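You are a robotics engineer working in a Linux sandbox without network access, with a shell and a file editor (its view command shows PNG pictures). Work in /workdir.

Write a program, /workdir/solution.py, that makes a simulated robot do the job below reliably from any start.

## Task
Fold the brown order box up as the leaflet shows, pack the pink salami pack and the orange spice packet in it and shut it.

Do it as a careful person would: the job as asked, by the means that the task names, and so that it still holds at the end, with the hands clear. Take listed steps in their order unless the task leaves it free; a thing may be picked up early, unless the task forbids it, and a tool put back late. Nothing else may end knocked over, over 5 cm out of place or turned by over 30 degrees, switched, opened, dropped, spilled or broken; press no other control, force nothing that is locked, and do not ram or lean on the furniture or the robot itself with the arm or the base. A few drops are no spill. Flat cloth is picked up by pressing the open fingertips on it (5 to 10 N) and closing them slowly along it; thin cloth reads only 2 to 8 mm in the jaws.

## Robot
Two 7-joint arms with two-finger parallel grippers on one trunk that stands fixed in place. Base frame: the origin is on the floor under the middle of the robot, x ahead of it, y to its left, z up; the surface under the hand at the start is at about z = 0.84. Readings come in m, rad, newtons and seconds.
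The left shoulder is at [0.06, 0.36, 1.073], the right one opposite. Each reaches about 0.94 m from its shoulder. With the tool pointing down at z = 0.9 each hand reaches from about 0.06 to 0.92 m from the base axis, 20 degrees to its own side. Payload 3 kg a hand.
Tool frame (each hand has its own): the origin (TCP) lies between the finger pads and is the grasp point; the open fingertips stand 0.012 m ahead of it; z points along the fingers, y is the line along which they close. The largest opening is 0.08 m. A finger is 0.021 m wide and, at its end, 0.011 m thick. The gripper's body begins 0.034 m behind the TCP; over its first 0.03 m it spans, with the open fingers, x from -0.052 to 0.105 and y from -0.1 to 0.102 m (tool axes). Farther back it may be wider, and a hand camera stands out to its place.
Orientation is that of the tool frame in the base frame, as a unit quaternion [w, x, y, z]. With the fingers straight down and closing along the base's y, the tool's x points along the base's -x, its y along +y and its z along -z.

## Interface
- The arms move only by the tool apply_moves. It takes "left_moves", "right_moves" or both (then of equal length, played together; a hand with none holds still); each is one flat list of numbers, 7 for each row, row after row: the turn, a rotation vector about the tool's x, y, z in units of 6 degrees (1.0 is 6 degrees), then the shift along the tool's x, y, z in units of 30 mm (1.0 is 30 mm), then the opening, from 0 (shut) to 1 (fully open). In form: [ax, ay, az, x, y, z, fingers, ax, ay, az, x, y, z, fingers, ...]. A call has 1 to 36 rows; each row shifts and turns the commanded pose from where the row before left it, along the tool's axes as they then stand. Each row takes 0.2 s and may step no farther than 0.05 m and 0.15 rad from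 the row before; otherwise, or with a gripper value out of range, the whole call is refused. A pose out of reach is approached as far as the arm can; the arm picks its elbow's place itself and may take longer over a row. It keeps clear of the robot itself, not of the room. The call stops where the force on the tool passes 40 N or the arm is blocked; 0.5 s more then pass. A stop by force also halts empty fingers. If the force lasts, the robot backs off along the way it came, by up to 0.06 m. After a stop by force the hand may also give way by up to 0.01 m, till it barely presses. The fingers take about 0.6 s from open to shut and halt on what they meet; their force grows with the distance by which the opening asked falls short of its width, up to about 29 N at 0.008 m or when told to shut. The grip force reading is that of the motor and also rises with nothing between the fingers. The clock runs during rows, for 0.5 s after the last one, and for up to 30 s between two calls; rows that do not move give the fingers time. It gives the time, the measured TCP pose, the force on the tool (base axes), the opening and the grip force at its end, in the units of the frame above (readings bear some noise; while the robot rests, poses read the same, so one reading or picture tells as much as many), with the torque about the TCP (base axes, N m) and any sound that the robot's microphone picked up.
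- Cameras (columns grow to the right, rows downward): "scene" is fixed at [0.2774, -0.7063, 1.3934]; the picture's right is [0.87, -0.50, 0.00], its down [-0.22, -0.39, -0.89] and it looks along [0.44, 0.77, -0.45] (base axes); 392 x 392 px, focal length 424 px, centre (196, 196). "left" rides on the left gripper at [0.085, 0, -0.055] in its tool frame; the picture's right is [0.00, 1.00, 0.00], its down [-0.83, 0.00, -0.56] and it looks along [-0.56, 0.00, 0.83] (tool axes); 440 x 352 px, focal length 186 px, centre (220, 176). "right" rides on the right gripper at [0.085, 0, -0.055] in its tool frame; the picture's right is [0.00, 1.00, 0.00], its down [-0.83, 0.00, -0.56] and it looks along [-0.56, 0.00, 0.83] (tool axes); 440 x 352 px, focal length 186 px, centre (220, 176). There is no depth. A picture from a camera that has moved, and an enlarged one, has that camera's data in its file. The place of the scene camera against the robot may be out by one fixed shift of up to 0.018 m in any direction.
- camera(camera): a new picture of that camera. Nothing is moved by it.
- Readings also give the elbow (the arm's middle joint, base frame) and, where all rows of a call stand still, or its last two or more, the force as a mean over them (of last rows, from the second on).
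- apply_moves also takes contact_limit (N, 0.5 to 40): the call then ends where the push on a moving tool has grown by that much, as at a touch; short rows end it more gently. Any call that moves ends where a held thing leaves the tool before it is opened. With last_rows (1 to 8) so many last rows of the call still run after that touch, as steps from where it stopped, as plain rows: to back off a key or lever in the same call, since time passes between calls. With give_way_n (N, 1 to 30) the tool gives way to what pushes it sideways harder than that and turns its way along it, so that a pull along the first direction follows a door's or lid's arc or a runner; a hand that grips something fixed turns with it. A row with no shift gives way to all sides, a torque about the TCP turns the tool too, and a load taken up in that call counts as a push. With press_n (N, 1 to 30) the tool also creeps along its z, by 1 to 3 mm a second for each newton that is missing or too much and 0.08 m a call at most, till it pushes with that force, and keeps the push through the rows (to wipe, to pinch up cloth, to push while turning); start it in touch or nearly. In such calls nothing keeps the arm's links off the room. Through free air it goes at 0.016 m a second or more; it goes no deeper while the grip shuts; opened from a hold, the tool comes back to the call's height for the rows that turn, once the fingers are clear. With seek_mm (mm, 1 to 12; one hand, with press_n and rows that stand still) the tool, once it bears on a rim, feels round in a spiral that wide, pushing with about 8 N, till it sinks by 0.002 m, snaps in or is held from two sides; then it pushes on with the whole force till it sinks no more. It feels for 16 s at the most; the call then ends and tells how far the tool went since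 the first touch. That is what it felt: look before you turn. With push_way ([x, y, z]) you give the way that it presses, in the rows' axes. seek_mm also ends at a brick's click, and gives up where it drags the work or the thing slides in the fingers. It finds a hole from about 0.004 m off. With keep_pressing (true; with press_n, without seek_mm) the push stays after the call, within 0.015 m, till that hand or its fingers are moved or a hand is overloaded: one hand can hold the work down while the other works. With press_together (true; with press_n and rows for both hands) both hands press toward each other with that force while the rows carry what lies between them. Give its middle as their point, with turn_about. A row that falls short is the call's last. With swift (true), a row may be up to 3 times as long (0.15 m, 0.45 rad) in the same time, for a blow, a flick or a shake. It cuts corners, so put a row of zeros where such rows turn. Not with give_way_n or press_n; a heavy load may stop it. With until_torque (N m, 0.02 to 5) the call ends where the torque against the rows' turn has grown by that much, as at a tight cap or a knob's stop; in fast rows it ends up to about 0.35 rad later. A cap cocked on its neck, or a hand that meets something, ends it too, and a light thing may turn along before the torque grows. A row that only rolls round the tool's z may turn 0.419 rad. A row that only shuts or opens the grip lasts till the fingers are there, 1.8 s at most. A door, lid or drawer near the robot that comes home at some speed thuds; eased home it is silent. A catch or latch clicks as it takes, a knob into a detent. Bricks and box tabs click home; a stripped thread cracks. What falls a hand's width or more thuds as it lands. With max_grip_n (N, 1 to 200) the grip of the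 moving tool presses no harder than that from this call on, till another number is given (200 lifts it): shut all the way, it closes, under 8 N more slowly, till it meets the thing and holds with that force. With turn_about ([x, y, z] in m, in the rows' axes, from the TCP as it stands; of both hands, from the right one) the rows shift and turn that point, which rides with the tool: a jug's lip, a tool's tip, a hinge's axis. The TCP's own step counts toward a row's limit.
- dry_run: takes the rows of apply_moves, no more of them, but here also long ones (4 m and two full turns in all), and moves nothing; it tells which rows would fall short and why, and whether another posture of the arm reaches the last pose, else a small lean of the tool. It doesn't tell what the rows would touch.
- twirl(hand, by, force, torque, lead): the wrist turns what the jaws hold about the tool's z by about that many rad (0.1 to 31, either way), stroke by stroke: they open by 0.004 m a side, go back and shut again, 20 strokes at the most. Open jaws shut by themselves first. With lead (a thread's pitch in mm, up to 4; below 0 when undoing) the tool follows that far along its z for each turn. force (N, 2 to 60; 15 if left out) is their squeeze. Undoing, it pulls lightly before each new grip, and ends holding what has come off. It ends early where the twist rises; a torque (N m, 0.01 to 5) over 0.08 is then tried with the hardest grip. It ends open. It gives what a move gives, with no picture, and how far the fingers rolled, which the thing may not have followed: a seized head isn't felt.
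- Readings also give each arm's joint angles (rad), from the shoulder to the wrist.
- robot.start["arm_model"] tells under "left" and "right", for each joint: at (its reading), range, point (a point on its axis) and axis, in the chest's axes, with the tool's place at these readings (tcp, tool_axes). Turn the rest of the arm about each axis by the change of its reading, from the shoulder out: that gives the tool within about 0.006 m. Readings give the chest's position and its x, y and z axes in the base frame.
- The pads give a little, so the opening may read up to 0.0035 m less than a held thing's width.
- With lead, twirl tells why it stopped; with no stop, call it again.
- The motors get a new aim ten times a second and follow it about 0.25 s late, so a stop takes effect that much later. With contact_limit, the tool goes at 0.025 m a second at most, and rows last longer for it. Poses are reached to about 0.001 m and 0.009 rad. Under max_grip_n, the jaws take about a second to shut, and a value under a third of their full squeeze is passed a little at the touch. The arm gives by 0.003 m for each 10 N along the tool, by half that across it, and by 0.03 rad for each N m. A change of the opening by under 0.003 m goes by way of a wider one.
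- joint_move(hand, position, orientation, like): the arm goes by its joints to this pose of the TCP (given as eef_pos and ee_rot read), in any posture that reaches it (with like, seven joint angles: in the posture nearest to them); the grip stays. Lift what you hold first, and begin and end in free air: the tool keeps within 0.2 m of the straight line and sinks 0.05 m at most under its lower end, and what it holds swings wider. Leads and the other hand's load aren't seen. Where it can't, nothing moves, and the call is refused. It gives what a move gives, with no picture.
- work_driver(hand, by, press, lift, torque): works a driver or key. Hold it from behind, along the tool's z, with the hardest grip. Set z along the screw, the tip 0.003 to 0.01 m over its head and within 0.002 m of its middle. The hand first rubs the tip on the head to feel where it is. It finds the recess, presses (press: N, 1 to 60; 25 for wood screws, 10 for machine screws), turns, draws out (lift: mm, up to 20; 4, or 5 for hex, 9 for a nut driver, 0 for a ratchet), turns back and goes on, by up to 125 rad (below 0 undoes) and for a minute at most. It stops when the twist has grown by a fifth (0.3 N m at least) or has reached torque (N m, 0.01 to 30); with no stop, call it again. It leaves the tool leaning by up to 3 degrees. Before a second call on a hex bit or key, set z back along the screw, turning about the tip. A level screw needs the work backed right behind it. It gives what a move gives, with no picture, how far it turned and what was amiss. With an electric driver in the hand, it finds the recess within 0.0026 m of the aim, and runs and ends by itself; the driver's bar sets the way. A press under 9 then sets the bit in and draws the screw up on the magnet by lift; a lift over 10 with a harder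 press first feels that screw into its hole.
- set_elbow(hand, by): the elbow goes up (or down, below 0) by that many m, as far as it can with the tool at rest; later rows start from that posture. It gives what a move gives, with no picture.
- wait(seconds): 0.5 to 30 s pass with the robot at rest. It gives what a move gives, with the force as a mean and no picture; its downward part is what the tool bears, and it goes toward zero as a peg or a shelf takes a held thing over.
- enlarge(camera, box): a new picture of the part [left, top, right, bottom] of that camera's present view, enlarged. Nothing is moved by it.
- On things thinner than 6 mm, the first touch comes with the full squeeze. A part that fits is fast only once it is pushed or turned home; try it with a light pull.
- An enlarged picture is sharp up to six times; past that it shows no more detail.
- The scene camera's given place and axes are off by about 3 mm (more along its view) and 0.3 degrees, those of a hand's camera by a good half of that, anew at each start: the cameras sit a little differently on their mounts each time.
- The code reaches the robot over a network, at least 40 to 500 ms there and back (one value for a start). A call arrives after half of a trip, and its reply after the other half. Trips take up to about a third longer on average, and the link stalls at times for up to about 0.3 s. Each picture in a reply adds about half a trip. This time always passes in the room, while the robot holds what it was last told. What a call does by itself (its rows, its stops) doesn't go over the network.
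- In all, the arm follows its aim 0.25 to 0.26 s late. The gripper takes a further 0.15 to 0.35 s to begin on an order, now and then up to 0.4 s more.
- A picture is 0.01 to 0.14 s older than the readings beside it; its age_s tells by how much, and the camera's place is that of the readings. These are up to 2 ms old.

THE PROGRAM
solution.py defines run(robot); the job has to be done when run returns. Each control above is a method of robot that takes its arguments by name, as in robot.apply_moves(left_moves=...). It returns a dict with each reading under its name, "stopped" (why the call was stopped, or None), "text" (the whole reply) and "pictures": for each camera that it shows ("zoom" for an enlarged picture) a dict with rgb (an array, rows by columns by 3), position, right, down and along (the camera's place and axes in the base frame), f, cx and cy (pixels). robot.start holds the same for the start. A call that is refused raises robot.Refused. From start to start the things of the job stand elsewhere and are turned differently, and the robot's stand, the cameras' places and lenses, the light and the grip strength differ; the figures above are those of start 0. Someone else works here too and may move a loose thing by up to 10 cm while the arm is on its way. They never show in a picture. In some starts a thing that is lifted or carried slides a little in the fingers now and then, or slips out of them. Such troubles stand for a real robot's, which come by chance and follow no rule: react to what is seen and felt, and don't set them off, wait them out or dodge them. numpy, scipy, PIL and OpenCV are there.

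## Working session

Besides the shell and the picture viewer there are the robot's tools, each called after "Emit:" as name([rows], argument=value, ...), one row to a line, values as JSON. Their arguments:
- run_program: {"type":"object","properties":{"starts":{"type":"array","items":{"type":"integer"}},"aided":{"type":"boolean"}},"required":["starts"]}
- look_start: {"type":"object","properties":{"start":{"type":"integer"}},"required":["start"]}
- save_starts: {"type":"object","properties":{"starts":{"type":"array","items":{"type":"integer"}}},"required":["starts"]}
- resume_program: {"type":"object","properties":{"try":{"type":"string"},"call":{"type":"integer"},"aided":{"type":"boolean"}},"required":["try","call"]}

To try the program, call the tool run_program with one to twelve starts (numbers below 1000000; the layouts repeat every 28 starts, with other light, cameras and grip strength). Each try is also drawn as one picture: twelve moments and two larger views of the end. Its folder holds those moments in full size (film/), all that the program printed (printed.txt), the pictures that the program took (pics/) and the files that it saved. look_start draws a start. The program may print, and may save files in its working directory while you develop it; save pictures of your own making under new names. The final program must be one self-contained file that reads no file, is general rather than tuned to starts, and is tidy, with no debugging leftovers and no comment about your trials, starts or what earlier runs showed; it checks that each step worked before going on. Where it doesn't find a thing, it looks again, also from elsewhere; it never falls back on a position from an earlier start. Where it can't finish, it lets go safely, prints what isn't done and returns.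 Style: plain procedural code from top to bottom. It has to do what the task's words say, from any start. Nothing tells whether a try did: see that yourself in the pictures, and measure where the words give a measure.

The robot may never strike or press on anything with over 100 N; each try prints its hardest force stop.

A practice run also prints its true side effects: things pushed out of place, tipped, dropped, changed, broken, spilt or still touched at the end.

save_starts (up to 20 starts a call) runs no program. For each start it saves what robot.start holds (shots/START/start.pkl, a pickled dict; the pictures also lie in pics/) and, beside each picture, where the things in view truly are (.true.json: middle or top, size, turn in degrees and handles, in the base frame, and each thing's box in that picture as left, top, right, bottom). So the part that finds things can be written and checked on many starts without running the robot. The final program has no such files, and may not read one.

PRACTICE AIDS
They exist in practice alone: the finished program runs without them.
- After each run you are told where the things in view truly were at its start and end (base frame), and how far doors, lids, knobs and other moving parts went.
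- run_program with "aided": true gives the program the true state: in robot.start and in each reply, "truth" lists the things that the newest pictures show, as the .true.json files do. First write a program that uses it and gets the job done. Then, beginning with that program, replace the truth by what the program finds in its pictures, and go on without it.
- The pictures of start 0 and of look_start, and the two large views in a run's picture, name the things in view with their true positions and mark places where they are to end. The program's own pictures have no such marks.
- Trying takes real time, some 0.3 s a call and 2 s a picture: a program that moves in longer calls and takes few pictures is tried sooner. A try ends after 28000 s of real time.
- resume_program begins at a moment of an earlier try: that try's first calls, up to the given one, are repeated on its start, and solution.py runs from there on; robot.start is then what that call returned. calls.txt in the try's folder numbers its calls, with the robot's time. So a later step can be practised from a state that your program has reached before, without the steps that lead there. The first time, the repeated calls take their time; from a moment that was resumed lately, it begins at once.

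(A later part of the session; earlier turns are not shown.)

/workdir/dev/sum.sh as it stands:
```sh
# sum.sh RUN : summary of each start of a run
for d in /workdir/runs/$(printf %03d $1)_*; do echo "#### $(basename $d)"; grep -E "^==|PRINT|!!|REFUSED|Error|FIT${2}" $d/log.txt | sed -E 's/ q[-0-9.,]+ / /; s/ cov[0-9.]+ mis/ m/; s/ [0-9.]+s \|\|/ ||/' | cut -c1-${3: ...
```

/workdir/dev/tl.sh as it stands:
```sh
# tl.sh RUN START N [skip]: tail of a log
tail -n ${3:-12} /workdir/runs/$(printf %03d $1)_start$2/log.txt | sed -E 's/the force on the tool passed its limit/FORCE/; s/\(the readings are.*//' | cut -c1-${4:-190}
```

```bash
cd /workdir; echo "## 0"; sh dev/tl.sh 62 0 42 170; echo "## 22"; sed -n '/== build_right_side/,$p' runs/062_start22/log.txt | sed -E 's/ q[-0-9.,]+ / /' | cut -c1-150 | tail -n +28
```

```text
## 0
 298 lift_side:976 R 235,-24,1.7 F-1,-0,1 w0.2 q0.3,0.6,0.4,1.9,-0.3,0.7,0.9 | FW=87 BW=54 LFE=-11 LBE=-1 RWT=1 | box 0,-2,-0
 300 lift_side:976 R 234,-24,1.0 F1,0,1 w0.2 q0.3,0.6,0.4,1.9,-0.3,0.7,0.9 | FW=87 BW=54 LFE=-11 LBE=-1 RWT=1 | box 0,-2,-0
 302 lift_edge:769 R 225,-23,0.5 F3,0,0 w0.2 q0.3,0.6,0.4,1.9,-0.3,0.7,0.9 | FW=87 BW=54 LFE=-11 LBE=-1 | box -1,-2,-0
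 304 lift_edge:769 R 225,-23,0.5 F5,0,0 w0.2 q0.3,0.6,0.4,1.9,-0.3,0.7,0.9 | FW=87 BW=54 LFE=-11 LBE=-1 | box -1,-2,-0
 306 lift_edge:772 R 221,-23,19.8 F6,-1,0 w0.2 q0.3,0.6,0.4,1.9,-0.3,0.8,0.9 | FW=88 BW=54 LFE=-11 LBE=-1 RBE=73 ROW=3 RWT=6 RIW=6 | box -1,-2,-0
 308 lift_edge:772 R 214,-23,40.3 F4,-0,1 w0.2 q0.3,0.5,0.4,1.8,-0.3,0.8,0.9 | FW=88 BW=54 LFE=-11 LBE=-1 RBE=73 ROW=5 RWT=14 RIW=14 | box -1,-2,-0
 310 lift_edge:772 R 200,-23,54.6 F2,0,1 w0.2 q0.3,0.6,0.4,1.8,-0.3,0.9,0.9 | FW=88 BW=54 LFE=-11 LBE=-1 RBE=73 ROW=3 RWT=36 RIW=16 | box -1,-2,-0
 312 lift_side:978 R 215,-24,33.0 F6,1,2 w0.2 q0.3,0.6,0.4,1.8,-0.3,0.8,0.9 | FW=88 BW=54 LFE=-11 LBE=-1 RBE=73 RWT=23 RIW=9 | box -1,-2,-0
 314 lift_side:979 R 228,-24,32.3 F-1,0,0 w0.2 q0.3,0.5,0.4,1.9,-0.3,0.8,0.9 | FW=88 BW=54 LFE=-11 LBE=-1 RWT=14 RIW=3 | box -1,-2,-0
 316 raise_side:987 R 176,-23,20.1 F-0,-0,1 w79.7 q0.2,0.6,0.5,1.9,-0.1,0.5,0.7 | FW=88 BW=54 LFE=-11 LBE=-1 RBE=73 RWT=14 RIW=3 | box -1,-2,-0
 318 raise_side:989 R 65,-24,117.5 F1,-0,0 w40.4 q0.4,0.7,0.5,1.6,-0.1,0.7,0.9 | FW=88 BW=54 LFE=-11 LBE=-1 RBE=79 ROW=75 RWT=29 RIW=11 | box -1,-1,-0
 320 raise_side:991 R 21,-23,77.2 F2,-1,2 w40.4 q0.5,0.8,0.5,1.4,-0.1,0.7,0.9 | FW=88 BW=54 L=2 LFE=-11 LBE=-1 ROW=90 RWT=76 RIW=12 | box -1,-1,-0
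 322 raise_side:992 R 140,-23,105.5 F1,-1,-0 w40.3 q0.2,0.5,0.6,1.8,-0.0,0.6,0.7 | FW=88 BW=54 LFE=-11 LBE=-1 RBE=73 ROW=46 RWT=37 RIW=4 | box -1,-2,-0
 324 go_near:519 R 177,20,348.5 F-0,-1,0 w80.1 q-0.1,0.5,1.0,1.4,-0.1,1.2,-0.8 | FW=88 BW=54 L=2 LFE=-11 LBE=-1 RBE=73 ROW=45 | box 0,-2,-0
 FIT14 r 588,264,-91.6 FW=85 BW=57 L=-1 TF=2 LFE=-6 RFE=85 RBE=72 ROW=47 RWT=26 cov0.93 mis0.14 1.2s || err 3.4,-1.4,0.4 BW+3 L-3 LFE+4
 328 ease_off:487 L -56,-53,40.7 F-0,2,4 w2.7 q0.1,0.2,-0.2,2.4,0.9,0.8,-2.4 | FW=87 BW=54 L=2 LFE=-11 LBE=-1 RBE=73 ROW=45 | box -1,-4,-0
 330 carry:500 L -56,-54,40.7 F-1,-0,0 w2.7 q0.2,0.1,-0.1,2.5,1.0,0.7,-2.3 | FW=88 BW=54 L=2 LFE=-11 LBE=-1 RBE=73 ROW=45 | box -0,-6,-0
 332 bear_down:482 L -56,-53,40.8 F1,-2,11 w2.7 q0.2,0.1,-0.1,2.5,1.0,0.7,-2.3 | FW=88 BW=54 L=2 LFE=-11 LBE=-1 RBE=73 ROW=45 | box -0,-6,-0
 334 go_near:519 R 177,20,348.0 F1,-1,1 w80.1 q-0.4,0.3,1.0,1.6,0.1,1.2,-1.0 | FW=88 BW=54 L=2 LFE=-11 LBE=-1 RBE=73 ROW=45 | box -0,-5,-0
 FIT15 r 574,181,-89.7 FW=88 BW=57 TF=3 LFE=-6 RFE=85 RBE=72 ROW=47 RWT=23 cov0.93 mis0.13 1.0s || err 3.0,-0.6,0.3 BW+3 L-3 LFE+4
 338 hold_back_wall_upright:1074 R 129,-5,123.8 F-0,0,1 w80.1 q0.2,0.4,0.6,1.9,-0.5,0.8,1.0 | FW=88 BW=54 LFE=-11 LBE=-1 RBE=73 ROW=45 RWT=37 RIW=4 | box -1,-3,-0
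 340 hold_back_wall_upright:1075 R 129,-4,80.9 F-1,0,-0 w80.1 q0.2,0.5,0.6,1.9,-0.6,0.8,1.1 | FW=88 BW=54 LFE=-11 LBE=-1 RBE=73 ROW=45 RWT=37 RIW=4 | box -1,-3,-0
 342 pinch:491 R 130,-5,80.3 F-0,0,-0 w2.5 q0.2,0.5,0.6,1.9,-0.6,0.8,1.1 | FW=88 BW=54 LFE=-11 LBE=-1 RBE=73 ROW=47 RWT=38 RIW=4 | box -1,-3,-0
 344 ease_off:487 L -56,-52,40.8 F0,1,0 w2.7 q0.2,0.1,-0.1,2.5,1.0,0.7,-2.3 | FW=88 BW=54 LFE=-11 LBE=-1 RBE=73 ROW=47 RWT=39 RIW=4 | box -1,-4,-0
 346 release:928 L -56,-52,40.7 F0,0,-0 w47.5 q0.2,0.1,-0.1,2.5,1.0,0.7,-2.3 | FW=82 BW=54 LFE=-11 LBE=-1 RBE=73 ROW=47 RWT=39 RIW=4 | box -1,-3,1
 348 release:929 L -90,-53,91.3 F0,-0,-0 w47.5 q0.2,-0.0,-0.1,2.5,0.9,0.8,-2.2 | FW=82 LFE=-11 LBE=-1 RBE=73 ROW=47 RWT=39 RIW=4 | box -0,-3,-0
 350 go_near:519 L -176,21,346.5 F1,-0,-0 w79.5 q0.1,-0.1,-0.2,1.8,0.4,1.4,-1.8 | FW=82 BW=54 L=2 TF=1 LFE=-11 RBE=73 ROW=48 RWT=38 RIW=4 | box 0,-4,1
 352 hold_back_wall_upright:1083 L -40,155,160.5 F-0,-1,1 w47.7 q0.2,0.4,-0.0,1.6,0.4,1.1,-1.7 | FW=82 BW=54 L=2 TF=1 RBE=73 ROW=48 RWT=38 RIW=4 | box 0,-3,-0
 354 hold_back_wall_upright:1084 L -40,16,191.5 F-1,-0,0 w47.8 q0.2,0.0,-0.0,2.2,0.4,1.0,-1.7 | FW=82 BW=88 L=5 TF=1 RBE=83 ROW=48 RWT=38 RIW=4 | box 0,-4,1
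 356 hold_back_wall_upright:1085 L -40,33,184.0 F0,-1,-1 w24.0 q0.2,-0.0,-0.0,2.2,0.5,0.7,-1.8 | FW=82 BW=87 L=5 TF=2 RBE=83 ROW=48 RWT=38 RIW=4 | box 0,-4,1
 358 pinch:491 L -40,34,184.1 F0,1,1 w2.5 q0.2,-0.0,-0.0,2.2,0.5,0.7,-1.7 | FW=82 BW=88 L=6 TF=6 RBE=84 ROW=48 RWT=38 RIW=4 | box 0,-3,-0
 360 bear_down:482 L -40,34,183.9 F1,1,4 w2.5 q0.2,-0.0,-0.0,2.2,0.5,0.7,-1.7 | FW=82 BW=88 L=6 TF=6 RBE=83 ROW=48 RWT=38 RIW=4 | box 0,-3,-0
 362 ease_off:487 R 130,-5,80.4 F0,-1,-0 w2.5 q0.2,0.5,0.6,1.9,-0.6,0.8,1.1 | FW=82 BW=88 L=6 TF=6 RBE=83 ROW=48 RWT=38 RIW=4 | box 0,-3,-0
 364 release:928 R 129,-5,80.7 F0,-1,-0 w79.4 q0.2,0.5,0.6,1.9,-0.5,0.8,1.1 | FW=82 BW=88 L=6 TF=6 RBE=83 ROW=45 RWT=37 RIW=4 | box 0,-3,-0
 366 release:929 R 130,-16,138.9 F-0,1,-0 w79.4 q0.1,0.4,0.6,1.9,-0.4,0.8,1.0 | FW=82 BW=88 L=7 TF=5 LBE=-1 RBE=82 ROW=43 RWT=37 RIW=4 | box -0,-3,-0
 368 go_near:519 R 176,19,348.7 F-1,-0,1 w79.4 q-0.4,0.2,1.0,1.6,0.1,1.2,-1.0 | FW=82 BW=87 L=7 TF=5 LFE=-11 LBE=-1 RBE=82 RIW=4 | box -0,-4,-0
 FIT16 r 571,180,-89.5 FW=85 BW=86 L=10 LFE=-7 RFE=85 RBE=72 ROW=43 RWT=24 cov0.93 mis0.16 2.1s || err 0.7,-0.6,0.5 L+3 TF-5 LFE+4 RIW-4
 372 roll_side:1005 R 223,-12,94.1 F-0,-1,0 w63.6 q-0.1,0.3,0.7,2.1,-0.5,0.7,0.9 | BW=87 L=7 TF=5 LBE=-1 RBE=81 ROW=41 RWT=37 RIW=4 | box -1,-1,-0
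 374 roll_side:1006 R 76,-12,63.4 F2,-2,20 w32.5 q0.2,0.6,0.6,1.8,-0.6,0.8,1.2 | FW=82 BW=87 L=8 TF=5 LBE=-1 ROW=86 RWT=85 RIW=16 | box -1,-1,-0
 376 roll_side:1008 R 74,-11,62.5 F1,0,1 w35.8 q0.3,0.6,0.6,1.7,-0.6,0.9,1.2 | FW=82 BW=87 L=8 TF=5 LBE=-1 ROW=88 RWT=87 RIW=16 | box -1,-0,-0 !! ['stopped in row 4 (righ
PRINT build_right_side: the right hand was stopped: stopped in row 4 (right hand): FORCE at 48 N 
== end call 377 t=412.8 real 896s
## 22
 322 lift_edge:772 R 214,-22,39.8 F4,0,2 w0.0 | FW=88 BW=56 LFE=-14 LBE=-1 RBE=70 ROW=5 RWT=15 RIW=14 | box -1,-0,0
 324 lift_edge:772 R 199,-22,54.5 F2,2,2 w0.0 | FW=88 BW=56 LFE=-14 LBE=-1 RBE=70 ROW=2 RWT=36 RIW=15 | box -1,-0,0
 326 lift_side:978 R 215,-22,33.3 F6,0,2 w0.0 | FW=88 BW=56 LFE=-14 LBE=-1 RBE=70 RWT=23 RIW=8 | box -1,-0,0
 328 lift_side:979 R 226,-23,31.9 F0,-0,-0 w0.0 | FW=88 BW=56 LFE=-14 LBE=-1 RWT=15 RIW=3 | box -1,-0,0
 330 raise_side:987 R 177,-22,21.4 F1,-0,-0 w79.9 | FW=88 BW=56 LFE=-14 LBE=-1 RBE=70 RWT=15 RIW=3 | box -1,-0,0
 332 raise_side:989 R 65,-21,118.8 F0,0,0 w40.1 | FW=88 BW=56 LFE=-14 LBE=-1 RBE=80 ROW=75 RWT=29 RIW=10 | box -1,0,0
 334 raise_side:991 R 21,-22,79.8 F1,-0,2 w40.2 | FW=88 BW=56 L=3 LFE=-14 LBE=-1 ROW=90 RWT=70 RIW=13 | box -1,0,0
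 336 raise_side:992 R 138,-22,107.9 F0,1,0 w40.0 | FW=88 BW=56 LFE=-14 LBE=-1 RBE=71 ROW=46 RWT=34 RIW=4 | box -1,0,0
 338 go_near:519 R 183,20,348.0 F0,0,-0 w80.1 | FW=88 BW=56 L=3 LFE=-14 LBE=-1 RBE=71 ROW=46 | box -1,-0,0
 FIT15 r 578,315,-91.0 FW=88 BW=57 L=1 TF=1 LFE=-1 RFE=85 RBE=72 ROW=48 RWT=35 cov0.93 mis0.17 1.0s || err 0.5,-0.7,-0.0 LFE+13
 342 ease_off:487 L -54,-50,44.3 F-0,-1,1 w2.8 | FW=87 BW=56 L=3 LFE=-14 LBE=-1 RBE=71 ROW=46 | box 1,-1,0 tilt 1
 344 carry:500 L -55,-49,43.4 F-0,-0,-0 w2.8 | FW=88 BW=56 L=3 LFE=-14 LBE=-1 RBE=71 ROW=46 | box 1,-1,0
 346 bear_down:482 L -55,-49,43.0 F1,-2,11 w2.8 | FW=88 BW=56 L=3 LFE=-14 LBE=-1 RBE=71 ROW=46 | box 1,-1,0
 348 go_near:519 R 175,22,348.2 F0,-1,-0 w80.1 | FW=88 BW=56 L=3 LFE=-14 LBE=-1 RBE=71 ROW=46 | box 1,-1,0
 FIT16 r 574,216,-89.4 FW=88 BW=58 TF=3 LFE=-1 RFE=85 RBE=72 ROW=47 RWT=36 cov0.93 mis0.22 1.0s || err -0.4,0.5,-0.4 LFE+13
 352 hold_back_wall_upright:1074 R 129,-6,124.3 F0,-0,0 w80.1 | FW=88 BW=56 LFE=-14 LBE=-1 RBE=71 ROW=46 RWT=34 RIW=3 | box 1,1,0
 354 hold_back_wall_upright:1075 R 130,-7,81.0 F-0,-1,1 w80.1 | FW=88 BW=56 LFE=-14 LBE=-1 RBE=71 ROW=46 RWT=34 RIW=3 | box 1,1,0
 356 pinch:491 R 130,-7,80.7 F-0,0,-0 w2.6 | FW=88 BW=56 LFE=-14 LBE=-1 RBE=71 ROW=49 RWT=36 RIW=5 | box 1,1,0
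 358 ease_off:487 L -55,-48,43.2 F0,1,0 w2.8 | FW=88 BW=56 LFE=-14 LBE=-1 RBE=71 ROW=49 RWT=37 RIW=4 | box 1,-0,0
 360 release:928 L -56,-49,43.2 F0,0,0 w47.7 | FW=85 BW=56 LFE=-14 LBE=-1 RBE=71 ROW=49 RWT=37 RIW=4 | box 1,0,0
 362 release:929 L -88,-52,91.3 F-0,0,0 w47.7 | FW=85 LFE=-14 LBE=-1 RBE=71 ROW=50 RWT=36 RIW=4 | box 2,0,0
 364 go_near:519 L -177,26,351.6 F0,0,-0 w79.6 | FW=85 BW=57 L=3 LFE=-14 RBE=71 ROW=50 RWT=36 RIW=4 | box 2,1,0
 366 hold_back_wall_upright:1083 L -40,154,167.0 F-0,0,1 w47.5 | FW=85 BW=57 L=3 RBE=71 ROW=50 RWT=36 RIW=4 | box 2,1,0
 368 hold_back_wall_upright:1084 L -41,16,194.0 F-1,1,0 w47.5 | FW=85 BW=88 L=6 RBE=84 ROW=50 RWT=36 RIW=4 | box 2,0,0
 370 hold_back_wall_upright:1085 L -42,34,186.1 F0,-1,0 w23.7 | FW=85 BW=88 L=5 RBE=84 ROW=50 RWT=36 RIW=4 | box 2,0,0
 372 pinch:491 L -42,34,186.1 F0,0,0 w2.1 | FW=85 BW=89 L=6 TF=4 RBE=85 ROW=50 RWT=36 RIW=4 | box 2,1,0
 374 bear_down:482 L -41,35,186.0 F0,-0,5 w2.1 | FW=85 BW=89 L=6 TF=4 RBE=85 ROW=50 RWT=36 RIW=4 | box 2,0,0
 376 ease_off:487 R 130,-7,81.2 F-0,0,-0 w2.6 | FW=85 BW=89 L=6 TF=4 RBE=85 ROW=50 RWT=36 RIW=4 | box 2,0,0
 378 release:928 R 130,-7,81.4 F-0,-0,0 w79.7 | FW=85 BW=89 L=6 TF=4 RBE=84 ROW=46 RWT=34 RIW=4 | box 2,0,0
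 380 release:929 R 131,-16,141.9 F0,-0,-0 w79.7 | FW=85 BW=88 L=7 TF=4 LBE=-1 RBE=83 ROW=45 RWT=34 RIW=4 | box 2,1,0
 382 go_near:519 R 175,18,345.1 F-0,-0,-0 w79.7 | FW=85 BW=88 L=8 TF=4 LFE=-14 LBE=-1 RBE=83 RIW=4 | box 2,1,0
 FIT17 r 575,214,-89.3 FW=85 BW=87 L=9 LFE=-1 RFE=85 RBE=72 ROW=43 RWT=36 cov0.91 mis0.32 0.8s || err 0.1,0.8,-0.3 TF-4 LFE+12 RIW-4
 386 roll_side:1005 R 221,-13,91.8 F0,-1,1 w63.9 | BW=88 L=8 TF=4 LBE=-1 RBE=82 ROW=40 RWT=34 RIW=3 | box 1,-0,0
 388 roll_side:1006 R 76,-14,50.7 F0,-0,5 w32.7 | FW=85 BW=88 L=8 TF=4 LBE=-1 ROW=89 RWT=97 RIW=25 | box 1,-0,0
 390 roll_side:1008 R 79,-13,23.8 F-2,-1,3 w24.5 | FW=86 BW=88 L=8 TF=4 LBE=-1 ROW=90 RWT=98 RIW=62 | box 1,-0,0
 392 roll_side:1009 R 85,-12,25.9 F-1,2,3 w9.0 | FW=85 BW=88 L=9 TF=3 ROW=90 RWT=69 RIW=111 | box -0,1,0
 394 roll_side:1010 R 85,-12,25.9 F-0,0,3 w9.0 | FW=85 BW=88 L=9 TF=3 ROW=90 RWT=69 RIW=111 | box -0,1,0
 396 click_home:1017 R 85,-12,25.9 F-0,1,3 w9.2 | FW=85 BW=88 L=9 TF=3 ROW=90 RWT=69 RIW=111 | box -0,1,0
 398 click_home:1020 R 84,-12,23.6 F3,-2,10 w9.4 | FW=85 BW=88 L=9 TF=3 ROW=90 RWT=80 RIW=100 | box -0,1,0 !! ['heard: click']
 400 ease_off:487 R 85,-12,23.6 F1,-0,5 w9.4 | FW=85 BW=88 L=9 TF=3 RWT=80 RIW=100 | box -0,1,0
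 402 click_home:1026 R 85,-12,23.8 F0,0,1 w24.3 | FW=85 BW=88 L=9 TF=3 RWT=80 RIW=99 | box -0,1,0
 404 ease_off:487 L -44,34,185.6 F0,-0,1 w2.1 | FW=85 BW=88 L=8 TF=3 RWT=80 RIW=99 | box -0,1,0
 406 build_right_side:1107 L -44,34,185.4 F-0,0,0 w47.8 | FW=85 BW=88 L=4 TF=1 RWT=80 RIW=99 | box -0,1,0
 408 build_right_side:1108 L -43,55,184.7 F1,0,-0 w47.8 | FW=85 BW=88 L=4 TF=1 RWT=80 RIW=99 | box -0,1,0
 410 hold_side_wall:1031 R 85,-13,29.4 F0,1,0 w24.3 | FW=85 BW=88 L=4 TF=1 RWT=80 RIW=99 | box -0,1,0
 412 hold_side_wall:1032 R 85,-12,21.3 F0,0,0 w24.3 | FW=85 BW=88 L=4 TF=1 RWT=80 RIW=99 | box -0,1,0
 414 hold_side_wall:1033 R 83,-11,16.2 F4,-5,19 w24.3 | FW=85 BW=88 L=4 TF=1 RWT=94 RIW=86 | box -1,1,0
 416 hold_side_wall:1034 R 83,-11,16.5 F4,-5,26 w8.9 | FW=85 BW=88 L=4 TF=1 RWT=95 RIW=86 | box -2,2,0
 418 bear_down:482 R 83,-11,16.6 F2,-3,17 w8.9 | FW=85 BW=88 L=4 TF=1 RWT=95 RIW=86 | box -2,2,0
== open_lid_wide call 419 t=568.0 real 1200s
 420 open_lid_wide:1129 L -44,61,187.0 F0,1,-2 w55.5 | FW=85 BW=88 L=4 TF=1 RWT=95 RIW=86 | box -2,2,0
 422 open_lid_wide:1131 L -44,177,144.2 F0,-1,2 w56.2 | FW=85 BW=84 L=-44 TF=-3 RWT=95 RIW=86 | box -2,2,0
 424 open_lid_wide:1131 L -45,203,44.8 F-1,0,1 w55.8 | FW=85 BW=84 L=-95 TF=-3 RWT=95 RIW=86 | box -2,2,0
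 426 open_lid_wide:1131 L -44,143,172.4 F1,0,0 w55.8 | FW=85 BW=84 L=-51 TF=-2 RWT=95 RIW=86 | box -2,2,0
 428 open_lid_wide:1132 L -194,83,215.1 F-0,-0,-0 w55.8 | FW=85 BW=84 L=-51 LFE=-14 RWT=95 RIW=86 | box -2,2,0
 430 ease_off:487 R 84,-11,16.5 F1,-2,8 w8.9 | FW=85 BW=84 L=-51 LFE=-14 RWT=94 RIW=86 | box -1,2,0
 432 release:928 R 84,-11,17.9 F0,-0,2 w30.3 | FW=85 BW=84 L=-51 LFE=-14 RIW=86 | box -1,2,0
 434 release:929 R 85,-12,72.6 F1,0,-0 w30.3 | FW=85 BW=84 L=-51 TF=-2 RIW=86 | box -1,2,0
 436 go_near:519 L -177,21,349.3 F0,-0,1 w79.9 | FW=85 BW=84 L=-51 TF=-2 LFE=-14 RIW=86 | box -1,2,0
 439 go_near:519 R 176,20,349.2 F-1,-1,0 w80.2 | L=-51 TF=-2 LFE=-14 RIW=86 | box -1,2,0
 FIT18 lr 577,215,-89.2 FW=85 BW=84 L=-51 LFE=-2 cov0.95 mis0.18 1.8s || err 0.2,0.0,-0.2 LFE+12
== build_left_side call 442 t=598.9 real 1272s
 443 hold_front_wall:918 R 71,-53,78.7 F0,-1,0 w32.3 | FW=85 BW=84 L=-51 TF=-2 LFE=-14 RIW=86 | box 0,-0,0
 445 hold_front_wall:919 R 51,-49,39.9 F-0,-1,0 w32.3 | FW=85 BW=84 L=-51 LFE=-14 RIW=86 | box 0,-0,0
 447 pinch:491 R 51,-49,40.0 F0,-0,-0 w2.9 | FW=85 BW=84 L=-51 LFE=-14 RIW=86 | box 0,1,0
 449 hold_front_wall:921 R 50,-46,41.4 F-0,2,0 w2.9 | FW=87 BW=84 L=-51 LFE=-14 RIW=86 | box -1,2,0 tilt 1
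 451 bear_down:482 R 50,-46,40.1 F1,-2,11 w2.9 | FW=88 BW=84 L=-51 LFE=-14 | box -1,2,0
 453 go_near:519 L -177,19,348.5 F-0,-1,0 w79.9 | FW=88 BW=84 L=-51 LFE=-14 | box -1,2,0
 FIT19 l 577,217,-89.6 FW=90 BW=83 L=-49 TF=-2 LFE=-2 cov0.94 mis0.14 0.8s || err -1.4,0.9,-0.6 LFE+12
 457 fold_back_ear:946 L -181,88,73.8 F0,-0,0 w79.9 | FW=88 BW=84 | box 1,1,1
 459 fold_back_ear:947 L -170,99,35.5 F0,0,0 w79.9 | FW=88 BW=84 | box 1,1,1
 461 fold_back_ear:948 L -164,21,38.5 F-0,1,-1 w79.8 | FW=88 BW=84 LFE=-14 LBE=49 | box 1,1,1
 463 fold_back_ear:950 L -106,29,38.7 F-1,-0,-0 w63.6 | FW=88 BW=84 LFE=-14 LBE=139 | box 3,4,-1
 465 fold_back_ear:951 L -138,29,40.8 F1,-1,2 w64.1 | FW=87 BW=83 LFE=-14 LBE=74 | box 3,4,-0
 467 fold_back_ear:952 L -151,19,98.8 F-0,0,1 w64.0 | FW=88 BW=83 LFE=-14 LBE=66 | box 2,3,-0
 469 fold_front_ear:960 L -141,-72,34.0 F1,-1,0 w47.4 | FW=88 BW=83 LFE=-14 LBE=66 | box 2,3,1
 471 fold_front_ear:961 L -100,-30,35.0 F1,2,0 w48.0 | FW=88 BW=83 LFE=171 LBE=66 | box 1,2,1
 473 fold_front_ear:962 L -131,-30,35.7 F0,-0,0 w47.7 | FW=88 BW=83 LFE=92 LBE=66 | box 1,2,1
 475 fold_front_ear:963 L -169,-25,70.2 F0,-0,1 w47.7 | FW=88 BW=83 LFE=92 LBE=66 | box 1,2,1
 477 go_near:519 L -176,20,348.4 F-0,0,0 w79.9 | FW=88 BW=83 L=-50 LFE=92 LBE=66 | box 1,2,1
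 FIT20 l 579,213,-89.5 FW=89 BW=84 L=-53 TF=1 LFE=86 LBE=72 cov0.94 mis0.14 1.3s || err -0.1,-3.0,-0.5 LFE-6 LBE+6
 481 lift_side:974 L -235,-24,61.2 F1,0,0 w0.0 | FW=88 BW=83 L=-50 | box -3,0,0
 483 lift_side:975 L -235,-23,5.7 F1,0,0 w0.0 | FW=88 BW=83 LBE=66 | box -3,0,0
 485 lift_side:976 L -234,-23,2.0 F1,0,-0 w0.0 | FW=88 BW=83 LBE=66 | box -3,0,0
 487 lift_side:976 L -235,-24,1.5 F1,0,1 w0.0 | FW=88 BW=83 LBE=66 | box -3,0,0
 489 lift_edge:769 L -228,-25,1.8 F-3,0,0 w0.0 | FW=88 BW=83 LBE=66 | box -3,-0,0
 491 lift_edge:769 L -227,-24,1.5 F-5,0,0 w0.0 | FW=88 BW=83 LBE=66 | box -2,0,0
 493 lift_edge:772 L -225,-24,19.9 F-5,-0,-0 w0.0 | FW=88 BW=83 LBE=66 LOW=2 LWT=6 LIW=6 | box -2,0,0
 495 lift_edge:772 L -217,-24,40.2 F-4,0,1 w0.0 | FW=88 BW=83 LBE=66 LOW=4 LWT=15 LIW=15 | box -2,0,0
 497 lift_edge:772 L -202,-25,53.6 F-3,1,2 w0.0 | FW=88 BW=83 LBE=66 LWT=37 LIW=16 | box -2,0,0
 499 lift_side:978 L -218,-25,33.5 F-8,-1,4 w0.0 | FW=88 BW=83 LBE=66 LWT=22 LIW=9 | box -2,0,0
 501 lift_side:979 L -229,-26,32.6 F0,-0,-1 w0.0 | FW=88 BW=83 LBE=66 LWT=15 LIW=4 | box -2,0,0
 503 raise_side:987 L -176,-22,20.7 F-0,0,-1 w79.3 | FW=88 BW=83 LBE=66 LWT=15 LIW=4 | box -2,0,0
 505 raise_side:989 L -66,-21,119.1 F0,0,-0 w39.6 | FW=88 BW=83 L=-50 LBE=67 LOW=4 | box -3,0,0
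 507 raise_side:991 L -22,-19,82.8 F-5,1,7 w39.6 | FW=88 BW=83 L=-50 LBE=67 LOW=4 | box -2,1,-1
 509 raise_side:992 L -140,-21,108.0 F0,-0,0 w39.6 | FW=88 BW=83 LBE=67 LOW=4 LWT=18 LIW=2 | box -3,0,-1
 511 go_near:519 L -178,19,349.3 F-1,0,0 w79.6 | FW=88 BW=83 L=-50 LBE=67 LOW=4 | box -3,0,0
 FIT21 l 580,215,-89.4 FW=89 BW=83 L=-51 LFE=85 LBE=72 LOW=-6 LWT=34 cov0.95 mis0.13 0.8s || err -0.3,-0.7,-0.4 LOW-10
PRINT build_left_side: the side wall did not come up
== end call 514 t=694.7 real 1565s
```

```bash
cd /workdir; grep -h -i "stopped" runs/062_start{14,8,0}/log.txt | grep -v PRINT | cut -c1-420; echo; grep -i "stop" runs/062_start8/calls.txt | cut -c1-300; sed -n 1,3p runs/062_start8/calls.txt | cut -c1-300; for s in 3 23; do echo "# $s"; grep -E "^ [0-9]+ .* R " runs/062_start$s/log.txt | cut -d'|' -f1 | sed -n '1,22p' | awk '{print $1,$2,$4,$7}' ; done
```

```text
 227 fold_front_wall:904 L -38,-95,41.3 F-1,0,-0 w13.9 q-0.2,0.0,0.5,2.6,-0.0,0.5,0.3 | FW=47 BW=64 LBE=-1 RBE=-1 | box -3,3,-2 !! ['stopped in row 2 (left hand): the force on the tool passed its limit at 40 N (the readings are from after the stop); the commanded pose is now the measured one']
 34 feel_counter_edge:599 R -405,-116,-12.5 F-4,-0,1 w13.4 q0.3,0.4,0.3,2.3,-0.2,0.5,0.9 |  | box -1,-2,-0 !! ['stopped in row 3 (right hand): the force on the tool passed its limit at 40 N (the readings are from after the stop); the commanded pose is now the measured one']
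 207 hold_base:763 R 61,7,7.5 F-1,1,1 w11.7 q-1.8,-1.0,2.5,1.5,0.8,0.5,-0.2 | BW=11 | box 1,-1,-0 !! ['stopped in row 7 (right hand): the force on the tool passed its limit at 40 N (the readings are from after the stop); the commanded pose is now the measured one']
 376 roll_side:1008 R 74,-11,62.5 F1,0,1 w35.8 q0.3,0.6,0.6,1.7,-0.6,0.9,1.2 | FW=82 BW=87 L=8 TF=5 LBE=-1 ROW=88 RWT=87 RIW=16 | box -1,-0,-0 !! ['stopped in row 4 (right hand): the force on the tool passed its limit at 48 N (the readings are from after the stop); the commanded pose is now the measured one']

1 0.2 s camera
2 1.7 s camera
3 2.2 s camera
# 3
3 go_near:519 338,-219,240.8 q0.3,0.5,0.1,1.3,-0.0,1.5,0.1
7 go_near:519 616,-634,289.6 q-0.1,-0.5,-0.3,2.4,-0.1,1.3,-0.3
33 feel_counter_edge:597 210,-419,14.8 q0.2,0.2,0.4,2.5,-0.1,0.5,0.9
35 feel_counter_edge:598 210,-419,-10.3 q0.3,0.3,0.4,2.5,-0.2,0.5,1.0
37 feel_counter_edge:599 247,-370,-10.6 q0.2,0.3,0.3,2.3,-0.2,0.5,0.9
39 feel_counter_edge:600 247,-370,-10.6 q0.2,0.3,0.3,2.3,-0.2,0.5,0.9
41 feel_counter_edge:602 234,-388,190.1 q0.2,-0.1,0.4,2.3,0.0,1.0,0.7
43 go_near:519 299,-241,273.6 q0.2,0.2,0.3,1.7,-0.2,1.1,0.6
46 go_near:519 618,-630,287.9 q-0.2,-0.5,-0.2,2.4,-0.1,1.3,-0.3
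108 go_near:519 3,-79,284.4 q0.4,0.3,0.6,1.6,-0.3,1.0,0.5
111 go_near:519 84,-50,286.6 q0.1,0.4,0.7,1.5,-0.2,1.1,-0.4
114 go_near:519 129,-33,287.8 q0.1,0.6,0.8,1.2,-0.2,1.4,-1.2
117 go_near:519 549,-533,287.5 q-0.9,-0.5,0.4,2.4,0.2,1.3,-0.6
130 fold_back_wall:807 61,-19,120.0 q-1.6,-0.7,2.4,1.7,0.7,0.5,-0.2
132 hold_base:763 -28,9,10.7 q-1.7,-1.0,2.5,1.5,0.7,0.5,-0.0
134 bear_down:482 -29,10,7.2 q-1.7,-1.0,2.5,1.5,0.7,0.5,-0.1
160 fold_back_wall:814 -30,6,25.4 q-1.6,-1.0,2.4,1.5,0.7,0.5,-0.0
162 hold_base:763 61,7,7.2 q-1.8,-0.9,2.5,1.6,0.8,0.4,-0.3
164 bear_down:482 61,7,7.0 q-1.8,-0.9,2.5,1.6,0.8,0.4,-0.3
178 fold_back_wall:825 61,8,7.5 q-1.8,-0.9,2.5,1.6,0.8,0.4,-0.3
# 23
4 go_near:519 338,-184,242.5 q0.3,0.5,0.1,1.3,-0.0,1.5,-0.0
7 go_near:519 555,-587,283.2 q-0.1,-0.5,-0.3,2.4,-0.1,1.2,-0.3
33 feel_counter_edge:597 273,-364,12.2 q0.1,0.2,0.2,2.5,-0.1,0.5,0.8
35 feel_counter_edge:598 273,-364,-13.3 q0.2,0.3,0.2,2.5,-0.1,0.4,0.8
37 feel_counter_edge:599 341,-296,-13.2 q0.1,0.4,0.2,2.2,-0.1,0.5,0.7
39 feel_counter_edge:600 341,-296,-13.2 q0.1,0.4,0.2,2.2,-0.1,0.5,0.7
41 feel_counter_edge:602 326,-311,187.5 q0.1,0.0,0.2,2.1,-0.0,1.0,0.6
43 go_near:519 435,-155,275.1 q0.1,0.4,0.2,1.4,-0.1,1.2,0.2
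46 go_near:519 556,-584,288.6 q-0.3,-0.5,-0.1,2.4,-0.1,1.2,-0.4
118 go_near:519 0,-80,284.7 q0.2,0.2,0.4,1.8,-0.1,1.0,0.1
121 go_near:519 78,-52,286.2 q0.1,0.3,0.5,1.5,0.0,1.1,-0.8
124 go_near:519 109,-47,288.5 q-0.0,0.5,0.6,1.2,-0.0,1.4,-1.5
127 go_near:519 334,-539,290.5 q-0.7,-0.5,0.2,2.4,0.1,1.3,-0.5
140 fold_back_wall:807 61,-21,118.2 q-0.0,0.5,0.6,1.8,-0.5,0.5,0.2
142 hold_base:763 -30,7,7.8 q0.3,0.8,0.4,1.7,-0.7,0.3,0.5
144 bear_down:482 -29,7,7.0 q0.3,0.8,0.4,1.7,-0.7,0.3,0.5
168 fold_back_wall:814 -30,7,26.0 q0.3,0.7,0.4,1.7,-0.6,0.4,0.4
170 hold_base:763 62,7,7.2 q0.1,0.8,0.4,1.7,-0.6,0.3,0.3
172 bear_down:482 62,7,7.0 q0.2,0.8,0.4,1.7,-0.6,0.3,0.3
```

```bash
cd /workdir; grep -h "passed its limit" runs/0*/log.txt runs/0*/printed.txt 2>/dev/null | grep -v PRINT | cut -c1-110 | sort -u | head -30; cat dev/arm.py | head -60
```

```text
   !! ['stops so far: 1, the hardest at 40 N', 'stopped in row 11 (right hand): the force on the tool passed i
   !! ['stops so far: 2, the hardest at 48 N', 'stopped in row 7 (right hand): the force on the tool passed it
   !! ['stops so far: 3, the hardest at 48 N', 'stopped in row 4 (right hand): the force on the tool passed it
 145 push_blank:732 L -89,216,-0.1 F-0,0,1 w14.2 q0.1,0.3,-0.4,2.3,0.2,0.5,-0.4 | LWT=-1 LIW=-1 | box 1,-1,0 !
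 16 feel_counter_edge:576 R 191,-335,133.8 F-1,-0,-1 w0.0 q0.4,-0.1,0.2,2.4,0.2,0.8,0.7 |  !! ['stopped in row
 20 feel_counter_edge:581 R -428,-109,141.3 F-1,-1,1 w0.0 q1.0,0.0,-0.4,2.2,-0.1,1.0,0.8 |  !! ['stopped in ro
 207 hold_base:763 R 61,7,7.5 F-1,1,1 w11.7 q-1.8,-1.0,2.5,1.5,0.8,0.5,-0.2 | BW=11 | box 1,-1,-0 !! ['stopped
 227 fold_front_wall:904 L -38,-95,41.3 F-1,0,-0 w13.9 q-0.2,0.0,0.5,2.6,-0.0,0.5,0.3 | FW=47 BW=64 LBE=-1 RBE
 34 feel_counter_edge:599 R -405,-116,-12.5 F-4,-0,1 w13.4 q0.3,0.4,0.3,2.3,-0.2,0.5,0.9 |  | box -1,-2,-0 !! 
 376 roll_side:1008 R 74,-11,62.5 F1,0,1 w35.8 q0.3,0.6,0.6,1.7,-0.6,0.9,1.2 | FW=82 BW=87 L=8 TF=5 LBE=-1 ROW
 63 push_blank:731 L -113,206,0.2 F-1,-0,0 w13.0 q-0.2,1.0,-0.2,1.0,0.2,1.1,-0.4 |  | box -0,-3,1 !! ['stopped
 82 push_blank:732 L -43,226,0.3 F-0,-0,-0 w0.0 q0.1,0.7,-0.0,1.6,0.0,0.8,0.1 |  | box 13,2,-9 !! ['stopped in
build_right_side: the right hand was stopped: stopped in row 4 (right hand): the force on the tool passed its 
drag t=5.2 L tip[-0.7 -0.5  3.2] F[-0.4  0.6  0.6] w79.9 stops so far: 1, the hardest at 40 N stopped in row 3
fold_front_wall: the left hand was stopped: stopped in row 2 (left hand): the force on the tool passed its lim
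lay_blank_ready: the left hand was stopped: stopped in row 1 (left hand): the force on the tool passed its lim
lay_blank_ready: the left hand was stopped: stopped in row 2 (left hand): the force on the tool passed its lim
lay_blank_ready: the left hand was stopped: stopped in row 6 (left hand): the force on the tool passed its lim
near t=18.7 L tip[-43.2   9.9  -3. ] F[-3.9  0.8 -1. ] w0.0 R tip[56.5 -3.7 -2.7] F[-2.3 -1.3 -0.3] w0.1 stops
near t=23.9 L tip[-60.   15.4  -4.3] F[-1.  -0.2 -0.3] w0.0 R tip[38.2 -1.2  0.7] F[-0.8  1.  -1.1] w0.1 stops
near t=34.2 L tip[-83.9  21.7  -1.1] F[-2.5 -0.5 -1. ] w0.0 R tip[20.5  1.  -1.9] F[-0.9 -1.2 -0.6] w0.1 stops
near t=52.6 L tip[-101.7   24.2    2.1] F[ 1.1 -0.3  0.3] w0.0 R tip[ 2.6  2.1 -2.2] F[1.3 1.9 1.2] w0.1 stops
near t=9.2 L tip[-19.7   4.3  -1.3] F[ 0.4  0.5 -1.5] w14.2 R tip[187.9 -19.2   0.8] F[ 7.4 -0.1 -1.2] w0.1 st
open t=28.4 L tip[-33.4 -64.3  22.8] F[-0.3 -4.  10.5] w69.0 stops so far: 1, the hardest at 40 N stopped in r
probe t=39.1 L tip[-189.2  -93.9    0.2] F[-1.  -0.1 -0.2] w12.2 stops so far: 1, the hardest at 40 N stopped 
raise_back_wall: the right hand was stopped: stopped in row 7 (right hand): the force on the tool passed its l
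survey: the right hand was stopped: stopped in row 6 (left hand): the force on the tool passed its limit at 45
survey: the right hand was stopped: stopped in row 8 (left hand): the force on the tool passed its limit at 48
import numpy as np,pickle
from scipy.spatial.transform import Rotation as Rot
s=pickle.load(open('/workdir/shots/14/start.pkl','rb'));AM=s['arm_model'];CH=np.array(s['chest position'])
def fk(h,q):
    m=AM[h];R=np.eye(3);t=CH.copy();P=[];A=[]
    for i in range(7):
        p=np.array(m['point'][i]);a=np.array(m['axis'][i]);a=a/np.linalg.norm(a)
        P.append(R@p+t);A.append(R@a)
        r=Rot.from_rotvec(a*(q[i]-m['at'][i])).as_matrix()
        t=t+R@(p-r@p);R=R@r
    return R@np.array(m['tcp'])+t,R@np.array(m['tool_axes']).T,np.array(P),np.array(A)
def ik(h,p,R,q0,it=60):
    q=np.array(q0,float);lim=np.array(AM[h]['range'])
    for k in range(it):
        tp,tR,P,A=fk(h,q)
        e=np.r_[p-tp,0.3*Rot.from_matrix(R@tR.T).as_rotvec()]
        if np.linalg.norm(e)<2e-4: break
        J=np.r_[np.cross(A,tp-P).T,0.3*A.T]
        n=np.linalg.norm(e); e=e*min(1,0.05/n)
        q=np.clip(q+J.T@np.linalg.solve(J@J.T+1e-4*np.eye(6),e),lim[:,0],lim[:,1])
    tp,tR,P,A=fk(h,q)
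    return q,np.linalg.norm(np.r_[p-tp,0.3*Rot.from_matrix(R@tR.T).as_rotvec()])
def spheres(h,q):
    tp,tR,P,A=fk(h,q);out=[]
    f=A[4]*np.sign(A[4]@(P[4]-P[3]));b=A[5]*(1 if h=='right' else -1);z=tR[:,2]
    def cap(a,c,r,name):
        for t in np.linspace(0,1,max(2,int(np.linalg.norm(c-a)/0.015))): out.append((*(a+(c-a)*t),r,name))
    cap(P[3]-.06*A[3],P[3]+.06*A[3],.06,4);cap(P[4]-.31*f,P[4]-.21*f,.06,5)
    cap(P[4]-.2*f+.07*b,P[4]-.04*f+.08*b,.03,5.5);cap(P[4]+.07*b,P[4]+.071*b,.05,5.7)
    cap(P[4]-.01*b,P[4]+.05*b,.05,6);cap(tp-.26*z,tp-.14*z,.045,7)
    return np.array(out)
def gap(ql,qr):
    a=spheres('left',ql);b=spheres('right',qr)
    d=np.linalg.norm(a[:,None,:3]-b[None,:,:3],axis=2)-a[:,None,3]-b[None,:,3]
    i,j=np.unravel_index(d.argmin(),d.shape);return d[i,j]*1000,a[i,4],b[j,4]
```

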